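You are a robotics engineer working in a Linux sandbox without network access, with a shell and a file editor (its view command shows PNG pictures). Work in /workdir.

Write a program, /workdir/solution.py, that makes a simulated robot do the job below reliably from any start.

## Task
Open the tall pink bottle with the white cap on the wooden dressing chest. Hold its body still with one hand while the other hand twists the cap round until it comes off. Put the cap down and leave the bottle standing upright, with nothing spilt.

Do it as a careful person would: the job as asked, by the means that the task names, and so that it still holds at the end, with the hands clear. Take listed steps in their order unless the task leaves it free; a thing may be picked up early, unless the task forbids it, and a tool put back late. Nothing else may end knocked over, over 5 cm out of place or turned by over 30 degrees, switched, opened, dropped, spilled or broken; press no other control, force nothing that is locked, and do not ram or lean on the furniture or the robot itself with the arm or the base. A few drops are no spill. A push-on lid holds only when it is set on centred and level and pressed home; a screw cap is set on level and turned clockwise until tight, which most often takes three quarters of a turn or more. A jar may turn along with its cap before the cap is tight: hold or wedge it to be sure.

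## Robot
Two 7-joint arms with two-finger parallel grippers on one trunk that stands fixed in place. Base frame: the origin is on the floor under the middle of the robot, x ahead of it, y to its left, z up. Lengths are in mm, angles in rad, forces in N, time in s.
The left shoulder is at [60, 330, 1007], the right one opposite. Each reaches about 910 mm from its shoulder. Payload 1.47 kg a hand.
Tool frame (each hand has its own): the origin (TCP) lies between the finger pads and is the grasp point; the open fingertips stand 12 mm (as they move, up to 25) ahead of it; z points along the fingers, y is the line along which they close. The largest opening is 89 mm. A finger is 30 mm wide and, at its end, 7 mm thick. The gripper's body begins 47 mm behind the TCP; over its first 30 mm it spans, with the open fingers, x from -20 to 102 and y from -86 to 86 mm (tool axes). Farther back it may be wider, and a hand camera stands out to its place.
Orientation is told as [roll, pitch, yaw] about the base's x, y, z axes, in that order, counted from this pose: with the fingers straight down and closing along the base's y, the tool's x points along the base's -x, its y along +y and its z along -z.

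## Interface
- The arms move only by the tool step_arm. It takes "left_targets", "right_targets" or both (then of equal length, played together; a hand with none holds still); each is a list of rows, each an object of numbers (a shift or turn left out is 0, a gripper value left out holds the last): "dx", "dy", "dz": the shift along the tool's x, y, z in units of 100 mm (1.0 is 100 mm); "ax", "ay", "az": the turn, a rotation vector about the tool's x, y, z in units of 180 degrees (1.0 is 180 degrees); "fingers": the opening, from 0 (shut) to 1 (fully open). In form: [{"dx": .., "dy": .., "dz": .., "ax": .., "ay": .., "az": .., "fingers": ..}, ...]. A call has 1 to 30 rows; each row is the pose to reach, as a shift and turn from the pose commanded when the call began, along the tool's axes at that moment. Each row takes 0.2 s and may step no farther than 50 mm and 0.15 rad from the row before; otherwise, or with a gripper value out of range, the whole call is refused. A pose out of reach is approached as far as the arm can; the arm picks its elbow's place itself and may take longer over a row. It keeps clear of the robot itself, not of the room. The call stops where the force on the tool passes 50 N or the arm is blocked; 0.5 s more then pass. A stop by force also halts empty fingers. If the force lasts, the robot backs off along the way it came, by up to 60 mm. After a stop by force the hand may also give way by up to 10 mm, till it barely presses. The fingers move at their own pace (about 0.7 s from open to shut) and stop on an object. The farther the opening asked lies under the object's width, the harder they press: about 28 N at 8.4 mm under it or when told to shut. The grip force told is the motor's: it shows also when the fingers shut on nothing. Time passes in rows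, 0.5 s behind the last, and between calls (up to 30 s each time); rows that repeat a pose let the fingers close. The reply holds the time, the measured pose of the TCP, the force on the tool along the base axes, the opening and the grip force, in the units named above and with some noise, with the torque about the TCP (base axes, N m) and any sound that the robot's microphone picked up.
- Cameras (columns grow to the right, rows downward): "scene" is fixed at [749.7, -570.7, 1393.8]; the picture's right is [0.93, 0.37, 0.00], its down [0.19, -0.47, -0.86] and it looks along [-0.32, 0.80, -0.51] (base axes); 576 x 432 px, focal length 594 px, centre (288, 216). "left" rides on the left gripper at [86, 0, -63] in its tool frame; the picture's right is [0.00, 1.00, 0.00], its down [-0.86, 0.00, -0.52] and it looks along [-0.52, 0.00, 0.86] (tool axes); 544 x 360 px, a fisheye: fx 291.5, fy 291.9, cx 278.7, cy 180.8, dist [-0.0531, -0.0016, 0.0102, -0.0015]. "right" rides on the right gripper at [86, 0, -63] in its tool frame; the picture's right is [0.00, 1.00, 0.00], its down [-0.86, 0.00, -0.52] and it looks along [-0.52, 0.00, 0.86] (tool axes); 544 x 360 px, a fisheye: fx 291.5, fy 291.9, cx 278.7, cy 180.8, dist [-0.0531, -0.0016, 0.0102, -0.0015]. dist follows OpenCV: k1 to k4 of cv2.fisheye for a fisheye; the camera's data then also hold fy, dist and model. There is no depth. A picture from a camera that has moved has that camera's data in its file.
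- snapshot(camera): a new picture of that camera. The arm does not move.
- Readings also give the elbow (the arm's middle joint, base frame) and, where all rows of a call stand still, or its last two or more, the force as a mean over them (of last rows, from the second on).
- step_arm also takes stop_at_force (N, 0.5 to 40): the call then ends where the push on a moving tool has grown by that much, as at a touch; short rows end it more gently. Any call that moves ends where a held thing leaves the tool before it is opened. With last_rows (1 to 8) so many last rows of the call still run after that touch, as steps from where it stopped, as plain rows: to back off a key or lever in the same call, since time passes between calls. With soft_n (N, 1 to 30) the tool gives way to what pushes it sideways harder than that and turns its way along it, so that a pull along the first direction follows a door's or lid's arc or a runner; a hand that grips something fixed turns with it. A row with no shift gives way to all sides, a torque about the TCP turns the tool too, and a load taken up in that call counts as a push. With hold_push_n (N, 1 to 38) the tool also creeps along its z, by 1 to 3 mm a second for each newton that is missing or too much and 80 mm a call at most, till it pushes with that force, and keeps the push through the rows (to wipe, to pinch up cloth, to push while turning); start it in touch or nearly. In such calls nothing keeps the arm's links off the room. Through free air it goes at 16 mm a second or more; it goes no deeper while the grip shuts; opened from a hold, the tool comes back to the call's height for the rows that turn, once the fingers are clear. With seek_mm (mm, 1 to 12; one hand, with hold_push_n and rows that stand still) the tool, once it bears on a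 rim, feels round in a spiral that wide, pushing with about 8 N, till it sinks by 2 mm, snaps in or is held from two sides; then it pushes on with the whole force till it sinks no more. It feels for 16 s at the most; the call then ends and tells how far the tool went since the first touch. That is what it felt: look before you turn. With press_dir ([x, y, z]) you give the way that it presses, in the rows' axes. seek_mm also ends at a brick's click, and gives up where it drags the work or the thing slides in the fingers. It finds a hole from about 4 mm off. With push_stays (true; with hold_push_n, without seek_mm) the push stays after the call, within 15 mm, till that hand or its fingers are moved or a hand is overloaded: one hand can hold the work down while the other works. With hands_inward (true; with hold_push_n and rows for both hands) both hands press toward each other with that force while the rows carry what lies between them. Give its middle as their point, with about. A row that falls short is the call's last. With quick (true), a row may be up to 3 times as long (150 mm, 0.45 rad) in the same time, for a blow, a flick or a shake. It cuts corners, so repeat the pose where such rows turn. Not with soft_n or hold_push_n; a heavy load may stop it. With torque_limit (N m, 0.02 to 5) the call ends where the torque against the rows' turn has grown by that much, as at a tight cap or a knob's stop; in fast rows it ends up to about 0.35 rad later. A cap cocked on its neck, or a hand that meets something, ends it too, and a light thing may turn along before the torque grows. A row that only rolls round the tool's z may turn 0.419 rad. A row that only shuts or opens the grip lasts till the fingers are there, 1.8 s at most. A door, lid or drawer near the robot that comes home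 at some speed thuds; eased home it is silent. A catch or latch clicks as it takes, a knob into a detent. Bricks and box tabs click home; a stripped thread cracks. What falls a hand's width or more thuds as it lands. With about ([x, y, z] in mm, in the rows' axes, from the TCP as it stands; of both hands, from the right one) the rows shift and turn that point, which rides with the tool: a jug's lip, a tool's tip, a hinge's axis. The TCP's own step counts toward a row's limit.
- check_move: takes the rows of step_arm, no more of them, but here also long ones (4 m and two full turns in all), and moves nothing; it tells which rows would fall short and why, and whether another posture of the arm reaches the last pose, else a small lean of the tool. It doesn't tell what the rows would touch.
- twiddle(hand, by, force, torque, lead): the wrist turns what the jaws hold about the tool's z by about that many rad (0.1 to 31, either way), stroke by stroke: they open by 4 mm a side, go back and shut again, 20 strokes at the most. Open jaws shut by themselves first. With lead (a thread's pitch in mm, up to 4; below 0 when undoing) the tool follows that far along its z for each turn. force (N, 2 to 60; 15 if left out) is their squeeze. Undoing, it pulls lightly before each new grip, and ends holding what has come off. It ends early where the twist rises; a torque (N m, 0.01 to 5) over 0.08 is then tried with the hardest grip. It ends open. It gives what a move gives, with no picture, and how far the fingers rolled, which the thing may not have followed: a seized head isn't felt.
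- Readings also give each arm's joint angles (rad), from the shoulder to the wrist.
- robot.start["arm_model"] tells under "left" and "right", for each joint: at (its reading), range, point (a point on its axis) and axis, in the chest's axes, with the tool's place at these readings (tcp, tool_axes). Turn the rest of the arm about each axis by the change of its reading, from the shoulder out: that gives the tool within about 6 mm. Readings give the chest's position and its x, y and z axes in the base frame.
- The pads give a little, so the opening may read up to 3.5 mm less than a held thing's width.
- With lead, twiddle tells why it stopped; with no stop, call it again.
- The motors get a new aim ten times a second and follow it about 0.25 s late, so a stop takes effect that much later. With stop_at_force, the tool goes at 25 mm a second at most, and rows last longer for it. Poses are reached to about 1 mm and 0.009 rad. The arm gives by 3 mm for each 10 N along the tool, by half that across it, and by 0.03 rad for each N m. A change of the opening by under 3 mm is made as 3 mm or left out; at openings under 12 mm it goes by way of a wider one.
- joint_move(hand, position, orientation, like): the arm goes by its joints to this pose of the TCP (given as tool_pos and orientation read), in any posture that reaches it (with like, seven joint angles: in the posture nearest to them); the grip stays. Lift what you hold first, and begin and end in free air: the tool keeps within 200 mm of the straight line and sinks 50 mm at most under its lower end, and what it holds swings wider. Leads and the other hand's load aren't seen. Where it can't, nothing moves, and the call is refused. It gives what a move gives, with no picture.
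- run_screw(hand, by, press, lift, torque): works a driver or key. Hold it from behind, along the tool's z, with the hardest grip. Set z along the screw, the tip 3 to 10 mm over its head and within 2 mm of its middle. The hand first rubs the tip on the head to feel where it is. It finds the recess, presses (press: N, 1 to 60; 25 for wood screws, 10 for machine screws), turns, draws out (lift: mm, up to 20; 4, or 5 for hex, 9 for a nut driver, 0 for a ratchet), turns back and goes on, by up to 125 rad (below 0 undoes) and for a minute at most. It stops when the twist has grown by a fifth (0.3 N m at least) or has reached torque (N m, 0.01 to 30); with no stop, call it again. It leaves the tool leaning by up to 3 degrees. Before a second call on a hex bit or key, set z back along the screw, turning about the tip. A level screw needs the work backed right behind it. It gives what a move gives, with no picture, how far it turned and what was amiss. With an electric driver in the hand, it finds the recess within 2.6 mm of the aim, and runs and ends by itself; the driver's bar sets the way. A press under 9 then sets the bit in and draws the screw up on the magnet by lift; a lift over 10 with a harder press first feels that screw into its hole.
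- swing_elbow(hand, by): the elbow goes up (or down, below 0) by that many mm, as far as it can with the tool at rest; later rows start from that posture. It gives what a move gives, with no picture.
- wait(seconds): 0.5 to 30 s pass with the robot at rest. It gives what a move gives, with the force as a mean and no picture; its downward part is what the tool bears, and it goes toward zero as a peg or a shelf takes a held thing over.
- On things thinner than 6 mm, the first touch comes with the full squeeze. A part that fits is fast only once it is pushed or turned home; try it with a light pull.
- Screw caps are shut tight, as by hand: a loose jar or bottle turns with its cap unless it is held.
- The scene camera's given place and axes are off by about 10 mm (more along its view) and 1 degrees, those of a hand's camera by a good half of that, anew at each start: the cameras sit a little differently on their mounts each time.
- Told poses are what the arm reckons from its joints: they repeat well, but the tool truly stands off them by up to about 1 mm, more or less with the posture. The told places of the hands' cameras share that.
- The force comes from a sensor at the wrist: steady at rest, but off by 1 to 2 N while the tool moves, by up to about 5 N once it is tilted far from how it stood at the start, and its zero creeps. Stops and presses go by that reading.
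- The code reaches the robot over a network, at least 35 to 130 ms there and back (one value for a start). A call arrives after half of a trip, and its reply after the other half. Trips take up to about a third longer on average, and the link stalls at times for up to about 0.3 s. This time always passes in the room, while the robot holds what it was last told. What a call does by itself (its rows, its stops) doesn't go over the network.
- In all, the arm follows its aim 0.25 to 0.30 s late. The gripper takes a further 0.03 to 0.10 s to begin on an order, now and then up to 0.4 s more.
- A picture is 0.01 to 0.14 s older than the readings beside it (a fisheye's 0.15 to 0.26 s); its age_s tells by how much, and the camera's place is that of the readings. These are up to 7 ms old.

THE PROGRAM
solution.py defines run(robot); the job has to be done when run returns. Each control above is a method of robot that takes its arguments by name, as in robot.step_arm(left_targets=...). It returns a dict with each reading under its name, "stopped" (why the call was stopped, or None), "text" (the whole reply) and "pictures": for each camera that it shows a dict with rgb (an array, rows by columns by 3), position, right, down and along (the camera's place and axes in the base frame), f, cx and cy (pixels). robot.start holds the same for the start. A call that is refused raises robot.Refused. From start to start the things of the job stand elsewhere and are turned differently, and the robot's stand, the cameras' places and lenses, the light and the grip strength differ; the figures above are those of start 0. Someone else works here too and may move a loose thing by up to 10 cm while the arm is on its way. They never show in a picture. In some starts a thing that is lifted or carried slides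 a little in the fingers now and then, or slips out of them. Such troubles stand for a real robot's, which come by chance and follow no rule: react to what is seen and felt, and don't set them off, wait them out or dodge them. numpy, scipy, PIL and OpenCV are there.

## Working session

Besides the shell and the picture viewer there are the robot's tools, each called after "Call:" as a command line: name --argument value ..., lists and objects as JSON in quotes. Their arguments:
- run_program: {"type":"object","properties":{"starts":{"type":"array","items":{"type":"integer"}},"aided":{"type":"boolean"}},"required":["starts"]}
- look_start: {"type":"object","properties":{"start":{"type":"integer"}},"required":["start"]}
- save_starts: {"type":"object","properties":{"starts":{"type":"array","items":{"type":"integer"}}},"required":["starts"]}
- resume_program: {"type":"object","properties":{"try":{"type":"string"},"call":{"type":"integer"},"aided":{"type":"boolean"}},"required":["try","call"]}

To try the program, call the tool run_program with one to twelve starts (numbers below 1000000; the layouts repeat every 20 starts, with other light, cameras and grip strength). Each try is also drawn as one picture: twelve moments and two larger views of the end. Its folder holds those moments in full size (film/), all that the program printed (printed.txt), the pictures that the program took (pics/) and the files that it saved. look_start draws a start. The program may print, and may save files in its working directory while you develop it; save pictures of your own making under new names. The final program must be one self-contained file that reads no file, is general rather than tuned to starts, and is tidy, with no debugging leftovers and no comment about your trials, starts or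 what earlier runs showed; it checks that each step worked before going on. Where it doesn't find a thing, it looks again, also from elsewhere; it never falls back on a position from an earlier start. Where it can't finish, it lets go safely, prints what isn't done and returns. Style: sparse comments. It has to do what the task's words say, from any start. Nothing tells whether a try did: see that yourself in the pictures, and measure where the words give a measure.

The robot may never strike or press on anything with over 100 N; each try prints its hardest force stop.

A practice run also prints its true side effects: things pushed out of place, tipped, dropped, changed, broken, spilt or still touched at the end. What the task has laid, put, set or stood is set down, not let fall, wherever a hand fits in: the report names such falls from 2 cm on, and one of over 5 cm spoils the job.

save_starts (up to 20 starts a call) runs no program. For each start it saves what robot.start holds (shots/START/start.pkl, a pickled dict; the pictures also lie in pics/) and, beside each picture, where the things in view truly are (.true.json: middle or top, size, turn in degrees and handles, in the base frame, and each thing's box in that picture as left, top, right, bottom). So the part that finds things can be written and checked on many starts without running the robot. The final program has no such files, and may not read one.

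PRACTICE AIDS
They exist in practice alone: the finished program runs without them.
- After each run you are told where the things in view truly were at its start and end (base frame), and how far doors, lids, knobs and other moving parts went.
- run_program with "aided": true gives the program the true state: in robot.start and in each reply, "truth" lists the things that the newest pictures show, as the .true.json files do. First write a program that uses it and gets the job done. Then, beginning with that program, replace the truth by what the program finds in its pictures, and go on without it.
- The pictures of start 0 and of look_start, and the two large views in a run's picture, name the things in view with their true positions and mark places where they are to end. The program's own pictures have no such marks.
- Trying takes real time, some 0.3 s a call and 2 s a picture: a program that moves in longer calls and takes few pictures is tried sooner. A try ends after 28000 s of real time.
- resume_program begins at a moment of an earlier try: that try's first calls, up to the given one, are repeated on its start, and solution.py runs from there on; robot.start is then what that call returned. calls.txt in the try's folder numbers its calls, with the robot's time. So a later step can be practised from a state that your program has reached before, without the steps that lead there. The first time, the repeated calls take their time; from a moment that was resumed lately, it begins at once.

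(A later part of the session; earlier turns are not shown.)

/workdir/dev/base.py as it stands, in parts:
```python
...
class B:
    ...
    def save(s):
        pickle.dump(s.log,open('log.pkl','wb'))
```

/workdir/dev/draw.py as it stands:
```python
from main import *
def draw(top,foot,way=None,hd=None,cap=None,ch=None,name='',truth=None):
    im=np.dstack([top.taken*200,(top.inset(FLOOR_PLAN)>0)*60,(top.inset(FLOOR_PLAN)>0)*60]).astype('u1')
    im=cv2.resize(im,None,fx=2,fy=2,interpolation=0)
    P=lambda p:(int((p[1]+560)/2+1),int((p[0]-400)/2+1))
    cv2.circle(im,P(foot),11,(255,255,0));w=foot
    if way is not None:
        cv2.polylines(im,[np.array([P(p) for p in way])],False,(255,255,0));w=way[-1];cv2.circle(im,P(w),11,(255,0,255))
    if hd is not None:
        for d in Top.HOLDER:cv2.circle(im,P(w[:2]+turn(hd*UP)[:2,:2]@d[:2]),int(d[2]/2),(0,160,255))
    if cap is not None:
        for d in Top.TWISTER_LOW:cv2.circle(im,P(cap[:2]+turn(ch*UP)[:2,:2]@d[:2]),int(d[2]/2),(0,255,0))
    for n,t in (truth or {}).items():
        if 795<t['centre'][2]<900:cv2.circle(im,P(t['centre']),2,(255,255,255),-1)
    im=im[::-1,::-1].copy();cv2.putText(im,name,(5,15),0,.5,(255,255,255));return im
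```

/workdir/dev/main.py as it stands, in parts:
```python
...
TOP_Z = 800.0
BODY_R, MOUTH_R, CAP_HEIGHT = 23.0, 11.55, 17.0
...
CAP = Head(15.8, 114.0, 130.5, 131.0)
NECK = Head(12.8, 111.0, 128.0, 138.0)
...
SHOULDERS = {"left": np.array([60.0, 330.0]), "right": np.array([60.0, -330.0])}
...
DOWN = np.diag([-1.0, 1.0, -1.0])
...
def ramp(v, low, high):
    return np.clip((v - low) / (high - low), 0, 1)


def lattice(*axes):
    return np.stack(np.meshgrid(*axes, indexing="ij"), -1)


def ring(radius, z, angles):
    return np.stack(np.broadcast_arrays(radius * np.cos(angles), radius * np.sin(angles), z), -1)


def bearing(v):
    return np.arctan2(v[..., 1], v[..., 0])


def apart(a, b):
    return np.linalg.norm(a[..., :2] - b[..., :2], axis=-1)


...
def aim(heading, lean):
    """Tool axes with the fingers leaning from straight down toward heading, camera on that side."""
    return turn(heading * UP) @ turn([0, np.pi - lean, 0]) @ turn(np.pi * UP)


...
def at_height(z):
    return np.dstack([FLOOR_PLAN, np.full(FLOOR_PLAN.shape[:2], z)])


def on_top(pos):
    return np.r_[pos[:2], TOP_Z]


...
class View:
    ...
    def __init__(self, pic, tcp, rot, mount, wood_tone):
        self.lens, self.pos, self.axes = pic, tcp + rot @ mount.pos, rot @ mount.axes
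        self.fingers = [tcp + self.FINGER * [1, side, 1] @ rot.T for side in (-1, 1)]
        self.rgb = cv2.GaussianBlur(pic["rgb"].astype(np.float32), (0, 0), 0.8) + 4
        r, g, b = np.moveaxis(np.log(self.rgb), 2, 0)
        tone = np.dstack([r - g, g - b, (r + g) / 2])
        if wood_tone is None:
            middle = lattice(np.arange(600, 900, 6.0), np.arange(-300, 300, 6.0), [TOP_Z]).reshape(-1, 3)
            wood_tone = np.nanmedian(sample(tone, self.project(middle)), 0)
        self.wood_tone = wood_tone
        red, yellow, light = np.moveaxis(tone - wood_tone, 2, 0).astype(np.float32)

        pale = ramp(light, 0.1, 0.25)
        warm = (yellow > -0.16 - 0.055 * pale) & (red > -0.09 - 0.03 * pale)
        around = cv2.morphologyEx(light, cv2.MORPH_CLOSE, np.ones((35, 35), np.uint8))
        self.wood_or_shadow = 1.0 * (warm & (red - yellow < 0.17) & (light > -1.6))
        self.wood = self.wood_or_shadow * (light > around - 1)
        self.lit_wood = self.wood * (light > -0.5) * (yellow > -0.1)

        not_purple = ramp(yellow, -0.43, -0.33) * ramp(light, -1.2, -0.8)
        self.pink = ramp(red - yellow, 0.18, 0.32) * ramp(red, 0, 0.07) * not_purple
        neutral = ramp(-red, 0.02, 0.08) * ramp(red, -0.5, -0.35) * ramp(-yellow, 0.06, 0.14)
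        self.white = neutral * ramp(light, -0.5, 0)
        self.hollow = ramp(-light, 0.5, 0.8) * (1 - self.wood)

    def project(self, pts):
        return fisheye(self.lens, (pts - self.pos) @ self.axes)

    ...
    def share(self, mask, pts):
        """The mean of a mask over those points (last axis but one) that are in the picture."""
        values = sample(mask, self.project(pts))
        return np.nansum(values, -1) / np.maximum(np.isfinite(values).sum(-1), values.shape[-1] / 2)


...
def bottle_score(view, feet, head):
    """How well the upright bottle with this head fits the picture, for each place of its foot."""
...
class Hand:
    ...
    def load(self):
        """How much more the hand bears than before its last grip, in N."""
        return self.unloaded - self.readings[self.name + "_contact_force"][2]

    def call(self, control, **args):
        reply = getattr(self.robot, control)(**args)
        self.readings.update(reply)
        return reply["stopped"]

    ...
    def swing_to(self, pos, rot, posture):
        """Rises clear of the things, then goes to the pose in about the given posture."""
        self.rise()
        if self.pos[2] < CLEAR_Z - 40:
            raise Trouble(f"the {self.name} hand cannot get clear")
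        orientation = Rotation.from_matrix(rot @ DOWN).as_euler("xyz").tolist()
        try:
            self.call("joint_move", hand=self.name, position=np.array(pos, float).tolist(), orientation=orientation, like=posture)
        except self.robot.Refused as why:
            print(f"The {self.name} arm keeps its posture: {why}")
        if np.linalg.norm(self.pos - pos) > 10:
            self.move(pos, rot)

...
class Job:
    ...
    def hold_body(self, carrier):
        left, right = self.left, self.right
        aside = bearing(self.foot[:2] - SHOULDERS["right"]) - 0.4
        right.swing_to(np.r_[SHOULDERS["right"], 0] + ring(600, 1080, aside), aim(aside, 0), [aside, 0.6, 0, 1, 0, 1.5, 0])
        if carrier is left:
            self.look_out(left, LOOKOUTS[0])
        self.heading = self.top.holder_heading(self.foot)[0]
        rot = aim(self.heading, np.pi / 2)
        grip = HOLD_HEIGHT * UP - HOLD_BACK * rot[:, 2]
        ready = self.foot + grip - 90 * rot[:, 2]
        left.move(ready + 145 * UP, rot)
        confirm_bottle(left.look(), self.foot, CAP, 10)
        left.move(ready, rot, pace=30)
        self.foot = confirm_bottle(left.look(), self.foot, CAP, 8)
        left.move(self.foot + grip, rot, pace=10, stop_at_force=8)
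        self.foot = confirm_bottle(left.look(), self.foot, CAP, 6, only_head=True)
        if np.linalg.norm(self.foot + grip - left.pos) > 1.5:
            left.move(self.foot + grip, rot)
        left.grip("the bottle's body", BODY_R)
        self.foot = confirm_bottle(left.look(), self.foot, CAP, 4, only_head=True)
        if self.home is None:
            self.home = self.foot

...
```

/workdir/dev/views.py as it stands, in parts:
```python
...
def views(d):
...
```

```bash
cd /workdir/dev; cat show.py views.py t29.py wrap.py; ls ../runs | tail -20; cat ../runs/013_start102/printed.txt
```

```text
import pickle,sys,numpy as np
np.set_printoptions(precision=1,suppress=True,linewidth=200)
def load(d): return pickle.load(open(f'/workdir/runs/{d}/log2.pkl','rb'))
if __name__=='__main__':
    log,notes=load(sys.argv[1]);a=int(sys.argv[2]) if len(sys.argv)>2 else 0;b=int(sys.argv[3]) if len(sys.argv)>3 else 999
    T={}
    for i,(n,k,r) in enumerate(log):
        for t in r.get('truth',[]) or []:T[t['name']]=t
        if not a<=i<=b or n=='wait':continue
        h='left' if 'left_targets' in k or k.get('hand')=='left' or k.get('camera')=='left' else 'right'
        if 'refused' in r:print(i,n,'REFUSED',r['refused']);continue
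        if n in('snapshot','start'):
            bt=T.get('rose water bottle',{});print(i,n,h,bt.get('centre'),bt.get('tilt'),T.get('rose water bottle cap',{}).get('centre'),[o for j,m,o in notes if j==i+1 and m=='fit_bottle'],[o for j,m,o in notes if j==i+1 and m=='cap_place'] or '');continue
        print(i,n[:5],h[0],len(k.get(h+'_targets',[])),'t%.0f'%r['t'],np.array(r[h+'_tool_pos']),'w',r[h+'_width'],'g%.0f'%r[h+'_grasp_force'],'F',np.array(r[h+'_contact_force']),'q',np.array(r[h+'_joint angles']),(r['stopped'] or '')[:110],r.get('fingers rolled',''),r.get('strokes',''),r.get('sound',''))
from main import *
from show import load
def tp(st,h): return np.array(st[h+'_tool_pos']),Rotation.from_euler('xyz',st[h+'_orientation']).as_matrix()@DOWN
def views(d):
    log,notes=load(d);st=dict(log[0][2]);T={t['name']:t for t in st.get('truth',[])};out={};W={}
    M={h:Mount(st['pictures'][h],*tp(st,h),st[h+'_width']) for h in('left','right')}
    for i,(n,k,r) in enumerate(log):
        for t in r.get('truth',[]) or []:T[t['name']]=t
        if n!='snapshot':st.update(r);continue
        h=k['camera']
        if h=='scene':continue
        pic=r['pictures'][h];p,R=tp(st,h)
        if p[2]>1190:M[h].refine(pic)
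        v=View(pic,p,R,M[h],W.get(h));W[h]=v.wood_tone
        v.hand=h;v.rot=R;v.seat=(M[h].pos,M[h].axes);v.tcp=p;v.truth=dict(T);out[i]=v
    return out
from views import *
from draw import draw
from PIL import Image
import sys
V=views(sys.argv[1]);ks=[int(a) for a in sys.argv[2].split(',')];v=[V[k] for k in ks];f=on_top(v[-1].truth['rose water bottle']['centre'])
goal=on_top(V[4].truth['rose water bottle']['centre'])
top=Top(v,f);a=draw(top,f,top.way(f,goal)[0],truth=v[-1].truth)
ims=[np.clip(x.rgb,0,255).astype('u1') for x in v]
w=np.dstack([(v[2].wood*255).astype('u1')]*3)
a=cv2.resize(a,(544,360))
Image.fromarray(np.vstack([np.hstack([a,ims[0]]),np.hstack([w,ims[2]])])).save('../pics/a.png')


_run = run


class _Spy:
    def __init__(s, r):
        s._r = r; s.start = r.start; s.Refused = r.Refused; s.log = [('start', {}, r.start)]

    def __getattr__(s, n):
        def f(**k):
            try:
                rep = getattr(s._r, n)(**k)
            except s._r.Refused as e:
                s.log.append((n, k, {'refused': str(e)})); raise
            s.log.append((n, k, rep)); return rep
        return f


def run(robot):
    import pickle
    spy = _Spy(robot); notes = []
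    G = globals()
    def tap(owner, name):
        old = owner[name] if isinstance(owner, dict) else getattr(owner, name)
        def new(*a, **k):
            out = old(*a, **k); notes.append((len(spy.log), name, out)); return out
        if isinstance(owner, dict): owner[name] = new
        else: setattr(owner, name, new)
    for n in ('fit_bottle',): tap(G, n)
    for n in ('way', 'cap_place'): tap(Top, n)
    try:
        _run(spy)
    finally:
        pickle.dump((spy.log, notes), open('log2.pkl', 'wb'))
008_start55
008_start60
009_start55
010_start47
011_start47
011_start66
012_start47
012_start66
013_start101
013_start102
013_start103
013_start104
013_start105
013_start109
013_start112
013_start113
013_start114
013_start116
013_start118
013_start119
The left arm keeps its posture: it found no way there; nothing moved
Done: the cap is off and put down, and the bottle stands upright in its place.
```

```bash
cd /workdir/dev; python3 show.py 013_start112 70 200 | cut -c1-200
```

```text
71 snapshot right [621.0, -78.0, 864.0] 0 [710.0, -161.0, 808.0] [] 
73 snapshot left [621.0, -78.0, 864.0] 0 [710.0, -161.0, 808.0] [array([620.8, -78.4, 800. ])] 
74 step_ r 7 t137 [ 548.3 -108.9 1015.3] w 88.8 g0 F [-0.8  0.1  0.4] q [ 0.4 -0.2  0.   2.5 -0.1  0.1  0.1]    
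76 snapshot right [621.0, -78.0, 864.0] 0 [710.0, -161.0, 808.0] [array([620.3, -77.8, 800. ])] 
77 step_ r 6 t140 [588.2 -91.1 969.6] w 88.8 g0 F [-0.2  0.   0.5] q [ 0.3  0.1  0.   2.4 -0.4 -0.1  0.4]    
79 snapshot right [621.0, -78.0, 864.0] 0 [710.0, -161.0, 808.0] [array([619.9, -77.1, 800. ])] 
80 step_ r 7 t144 [617.1 -78.2 938.6] w 88.8 g0 F [-0.4  0.1  0.4] q [ 0.5  0.2 -0.1  2.2 -0.5 -0.1  0.5]    
82 step_ r 2 t147 [617.3 -77.8 938.1] w 25.5 g27 F [-0.3 -0.2  0.3] q [ 0.5  0.2 -0.1  2.2 -0.5 -0.1  0.5]    
83 step_ r 3 t148 [617.2 -78.6 952.1] w 25.5 g26 F [-0.2  0.5 -1.3] q [ 0.4  0.2 -0.   2.2 -0.5 -0.1  0.5]    
84 step_ r 5 t150 [637.1 -76.3 952.2] w 25.5 g27 F [-0.2  0.2 -1.3] q [ 0.3  0.2  0.1  2.2 -0.5 -0.1  0.4]    
85 step_ r 6 t152 [661.5 -78.7 951.9] w 25.5 g27 F [-0.5  0.1 -1.6] q [ 0.2  0.3  0.1  2.1 -0.4 -0.   0.4]    
86 step_ r 6 t154 [685.  -77.  951.8] w 25.5 g27 F [-0.5  0.1 -0.6] q [ 0.2  0.4  0.2  2.  -0.4  0.   0.3]    
87 step_ r 6 t156 [709.1 -76.6 952.2] w 25.5 g27 F [ 0.   0.4 -1.3] q [ 0.1  0.4  0.2  1.9 -0.4  0.   0.3]    
88 step_ r 6 t158 [733.1 -72.3 952.4] w 25.5 g27 F [-0.4  0.3 -1.2] q [ 0.1  0.5  0.2  1.8 -0.4  0.1  0.2]    
89 step_ r 5 t160 [749.7 -57.7 951.6] w 25.5 g27 F [-0.8 -0.2 -1.4] q [ 0.2  0.6  0.2  1.7 -0.4  0.1  0.3]    
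90 step_ r 6 t162 [769.6 -36.3 952.3] w 25.5 g27 F [ 0.   0.2 -1. ] q [ 0.2  0.7  0.2  1.5 -0.4  0.2  0.3]    
91 step_ r 5 t163 [786.3 -20.9 952.5] w 25.5 g27 F [-0.3  0.3 -1. ] q [ 0.2  0.7  0.2  1.4 -0.4  0.2  0.3]    
92 step_ r 11 t166 [786.5 -21.3 938.2] w 25.5 g27 F [0.2 0.  0.4] q [ 0.2  0.7  0.2  1.4 -0.4  0.2  0.3] stopped in row 9 (right hand): the force on the tool changed by as much as was asked; the comma
93 step_ r 2 t168 [786.  -21.4 938.4] w 88.8 g0 F [-0.5  0.   0.1] q [ 0.2  0.7  0.2  1.4 -0.4  0.2  0.3]    
94 step_ r 7 t170 [ 713.6  -51.5 1015.3] w 88.8 g0 F [-0.2 -0.1  0.3] q [ 0.2  0.4  0.3  1.8 -0.3  0.2  0.2]    
96 snapshot right [790.0, -23.0, 864.0] 0 [710.0, -161.0, 808.0] [] 
97 step_ r 4 t172 [ 649.9  -78.5 1050.1] w 88.8 g0 F [-0.2  0.4  0. ] q [ 0.   0.1  0.4  2.  -0.2  0.2  0.1]    
98 joint r 0 t174 [ 559.7 -190.1 1210.5] w 88.8 g0 F [-0.2  0.1 -0.1] q [ 0.3 -0.2  0.   1.8 -0.2  1.1  0.4]    
99 joint l 0 t175 [ 560.2  149.8 1210.4] w 88.8 g0 F [-0.1 -0.2  0.2] q [ 0.3 -0.2  0.1  1.7 -0.2  1.1  0.5]    
101 snapshot right [790.0, -23.0, 864.0] 0 [710.0, -161.0, 808.0] [] 
103 snapshot left [790.0, -23.0, 864.0] 0 [710.0, -161.0, 808.0] [array([789.3, -23.1, 800. ])] 
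```

```bash
cd /workdir/dev; cat > t31.py <<'E'
from views import *
from PIL import Image
import sys
V=views(sys.argv[1]);ims=[]
for k in map(int,sys.argv[2].split(',')):
    v=V[k];f=on_top(np.array(v.truth['rose water bottle']['centre'],float))
    steps=np.arange(-6,6.1,1);sh=lattice(steps,steps,[0.]).reshape(-1,3)
    s=bottle_score(v,f+sh,NECK);b=f+sh[s.argmax()]
    facing=bearing(v.pos-b)
    body=np.vstack([ring(BODY_R-2,z,facing+np.array([-1.,0,1])) for z in(88,76,8)])
    beside=np.vstack([ring(r,z,facing+np.array([-1.6,1.6])) for r,z in((33,20),(33,70),(30,NECK.top))])
    print(k,s.max(),'core',v.share(v.hollow,b+ring(8,NECK.top,np.arange(6)*np.pi/3)),'body',v.share(v.pink,b+body),'halo',v.share(v.pink,b+beside))
    c=v.project(f+[0,0,90]).astype(int);x0=max(c[0]-100,0);y0=max(c[1]-100,0)
    row=[np.clip(v.rgb,0,255)]+[np.dstack([m*255]*3) for m in(v.hollow,v.pink,v.wood)]
    ims.append(np.hstack([cv2.resize(r[y0:y0+200,x0:x0+200].astype('u1'),(300,300)) for r in row]))
Image.fromarray(np.vstack(ims)).save('../pics/a.png')
E
python3 t31.py 013_start112 76,96
```

```text
76 0.492339772878771 core 0.6086368736660138 body 0.8089220258924696 halo 0.0
96 0.27831085427465274 core 0.43753179028909894 body 0.6360928747389052 halo 0.0
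```

View /workdir/pics/a.png

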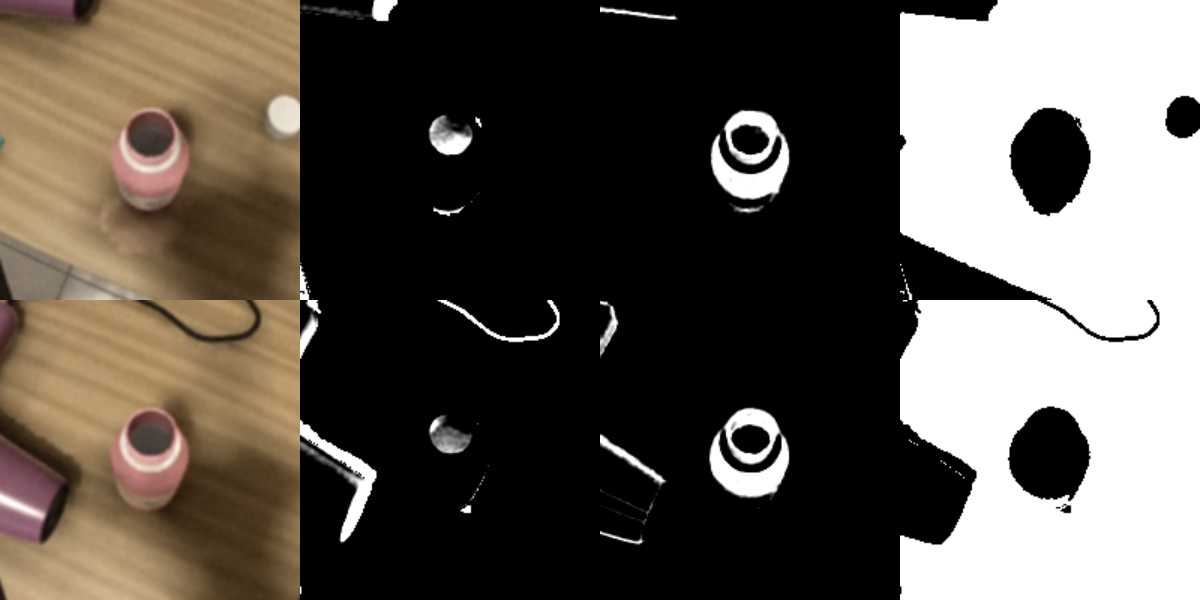

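```bash
cd /workdir/dev; cat > t32.py <<'E'
from views import *
import glob,os,pickle
from multiprocessing import Pool
def job(d):
    V=views(d);out=[]
    for k,v in V.items():
        b=v.truth['rose water bottle'];c=v.truth.get('rose water bottle cap')
        f=on_top(np.array(b['centre'],float));on=abs(c['centre'][2]-923)<4 and apart(np.array(c['centre'],float),f)<4
        r,g,bb=np.moveaxis(np.log(v.rgb),2,0);light=(r+g)/2-v.wood_tone[2]
        steps=np.arange(-4,4.1,1);sh=lattice(steps,steps,[0.]).reshape(-1,3)
        feet=at_height(TOP_Z).reshape(-1,3);far=feet[apart(feet,f)>35][::2]
        row=[d,k,on,v.tcp[2],v.hand]
        if on: row.append(bottle_score(v,f+sh,CAP).max())
        else: row.append(bottle_score(v,f+sh,CAP).max())
        for lo,hi in((.5,.8),(.35,.65),(.25,.5)):
            v.hollow=ramp(-light,lo,hi)*(1-v.wood)
            row.append((bottle_score(v,f+sh,NECK).max(),bottle_score(v,far,NECK).max() if v.tcp[2]>1190 else 0))
        out.append(row)
    return out
if __name__=='__main__':
    ds=[os.path.basename(p) for p in sorted(glob.glob('../runs/013_*')+glob.glob('../runs/008_*'))]
    R=sum(Pool(4).map(job,ds),[]);pickle.dump(R,open('t32.pkl','wb'))
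E
nproc; time python3 t32.py; cat > t33.py <<'E'
import pickle,numpy as np
np.set_printoptions(precision=2,suppress=True,linewidth=200)
R=pickle.load(open('t32.pkl','rb'))
for on in(True,False):
  for hi in(True,False):
    S=[r for r in R if r[2]==on and (r[3]>1190)==hi]
    print('on',on,'lookout',hi,len(S),'CAP score',np.sort([r[5] for r in S])[[0,1,2,3,4,-3,-2,-1]])
    for j in(6,7,8):print('   neck true',np.sort([r[j][0] for r in S])[[0,1,2,3,4,8,12,16,-3,-2,-1]],'false max',np.sort([r[j][1] for r in S])[-4:])
E
python3 t33.py
```

```text
2
on True lookout True 32 CAP score [0.68 0.68 0.7  0.71 0.71 1.   1.   1.  ]
   neck true [0. 0. 0. 0. 0. 0. 0. 0. 0. 0. 0.] false max [0.31 0.31 0.33 0.52]
   neck true [0. 0. 0. 0. 0. 0. 0. 0. 0. 0. 0.] false max [0.31 0.35 0.4  0.53]
   neck true [0. 0. 0. 0. 0. 0. 0. 0. 0. 0. 0.] false max [0.33 0.36 0.43 0.53]
on True lookout False 124 CAP score [0.45 0.49 0.49 0.5  0.5  1.   1.   1.  ]
   neck true [0. 0. 0. 0. 0. 0. 0. 0. 0. 0. 0.] false max [0 0 0 0]
   neck true [0. 0. 0. 0. 0. 0. 0. 0. 0. 0. 0.] false max [0 0 0 0]
   neck true [0. 0. 0. 0. 0. 0. 0. 0. 0. 0. 0.] false max [0 0 0 0]
on False lookout True 34 CAP score [0.   0.   0.   0.   0.01 0.13 0.13 0.13]
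   neck true [0.47 0.49 0.52 0.53 0.58 0.63 0.67 0.75 0.86 0.88 0.91] false max [0.29 0.35 0.35 0.39]
   neck true [0.62 0.62 0.65 0.67 0.67 0.73 0.74 0.79 0.9  0.91 0.97] false max [0.3  0.35 0.38 0.41]
   neck true [0.65 0.67 0.67 0.67 0.71 0.74 0.77 0.81 0.94 0.96 0.97] false max [0.32 0.35 0.38 0.41]
on False lookout False 58 CAP score [0.   0.   0.   0.   0.   0.2  0.22 0.24]
   neck true [0.28 0.31 0.4  0.48 0.49 0.51 0.62 0.69 0.99 1.   1.  ] false max [0 0 0 0]
   neck true [0.44 0.51 0.52 0.58 0.64 0.73 0.75 0.79 1.   1.   1.  ] false max [0 0 0 0]
   neck true [0.56 0.57 0.64 0.69 0.72 0.78 0.81 0.86 1.   1.   1.  ] false max [0 0 0 0]
real	0m18.101s
user	0m31.050s
sys	0m3.333s
```

```bash
cd /workdir/dev; sed -i 's/self.hollow = ramp(-light, 0.5, 0.8)/self.hollow = ramp(-light, 0.25, 0.5)/' main.py; grep -n "self.hollow =" main.py; python3 show.py 013_start102 | grep -B4 -A6 REFUSED | cut -c1-200; awk 'length>120{print FILENAME": "FNR": "length}' main.py
python3 - <<'E'
import ast,re,collections
src=open('main.py').read();t=ast.parse(src)
names=set()
for n in ast.walk(t):
    if isinstance(n,(ast.FunctionDef,ast.ClassDef)):names.add(n.name)
    if isinstance(n,ast.Name) and isinstance(n.ctx,ast.Store):names.add(n.id)
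    if isinstance(n,ast.Attribute) and isinstance(n.ctx,ast.Store):names.add(n.attr)
    if isinstance(n,ast.arg):names.add(n.arg)
    if isinstance(n,ast.alias):names.add((n.asname or n.name))
print([n for n in names if len(re.findall(r'\b'+re.escape(n)+r'\b',src))<2])
E
```

```text
214:        self.hollow = ramp(-light, 0.25, 0.5) * (1 - self.wood)
64 step_ l 8 t118 [537.6 -50.  861.9] w 88.8 g0 F [ 0.8 -0.2  0.1] q [ 0.2  0.6  0.6  2.3 -2.9  1.4  2.8]    
65 step_ r 4 t119 [ 631.1 -231.4 1049.5] w 88.3 g0 F [ 0.2  0.2 -0.3] q [-0.2  0.4  0.6  1.3 -0.2  1.5 -2.9]    
66 joint r 0 t124 [ 560.  -190.2 1209.8] w 88.3 g0 F [-0.2  0.5 -0.5] q [ 0.2 -0.2  0.1  1.8 -0.2  1.1  0.4]    
67 step_ l 7 t126 [ 536.9  -50.  1050.1] w 88.8 g0 F [ 0.5 -0.4 -0.4] q [ 0.   0.   0.7  2.3 -2.7  0.8  2.8]    
68 joint_move REFUSED it found no way there; nothing moved
69 step_ l 11 t129 [ 560.6  150.3 1209.8] w 88.8 g0 F [ 0.7  1.1 -0.5] q [ 0.4 -0.2  0.1  1.7 -0.2  1.1  0.5]    
71 snapshot right [644.0, -100.0, 864.0] 0 [632.0, -231.0, 808.0] [] 
73 snapshot left [644.0, -100.0, 864.0] 0 [632.0, -231.0, 808.0] [array([644.7, -99.2, 800. ])] 
74 step_ r 7 t134 [ 580.  -143.2 1015.5] w 88.3 g0 F [-0.2  0.4 -0.1] q [ 0.7 -0.1 -0.3  2.3  0.7  0.2 -0.9]    
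76 snapshot right [644.0, -100.0, 864.0] 0 [632.0, -231.0, 808.0] [array([643.7, -99.4, 800. ])] 
77 step_ r 6 t137 [ 614.4 -119.4  969.8] w 88.3 g0 F [-0.2  0.3 -0.2] q [ 0.7  0.1 -0.3  2.2  1.1  0.2 -1.2]    
main.py: 538: 130
main.py: 709: 123
[]
```

```bash
cd /workdir/dev; python3 - <<'E'
s=open('main.py').read()
a='''        orientation = Rotation.from_matrix(rot @ DOWN).as_euler("xyz").tolist()
        try:
            self.call("joint_move", hand=self.name, position=np.array(pos, float).tolist(), orientation=orientation, like=posture)
'''
b='''        position = np.array(pos, float).tolist()
        orientation = Rotation.from_matrix(rot @ DOWN).as_euler("xyz").tolist()
        try:
            self.call("joint_move", hand=self.name, position=position, orientation=orientation, like=posture)
'''
assert a in s;s=s.replace(a,b)
a='''        right.swing_to(np.r_[SHOULDERS["right"], 0] + ring(600, 1080, aside), aim(aside, 0), [aside, 0.6, 0, 1, 0, 1.5, 0])
'''
b='''        waiting = np.r_[SHOULDERS["right"], 0] + ring(600, 1080, aside)
        right.swing_to(waiting, aim(aside, 0), [aside, 0.6, 0, 1, 0, 1.5, 0])
'''
assert a in s;s=s.replace(a,b)
open('main.py','w').write(s)
E
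awk 'length>120' main.py; cp main.py ../solution.py; python3 -c "import sys;sys.path.insert(0,'..');import solution;print('ok')"; rm -rf ../__pycache__
```

```text
ok
```

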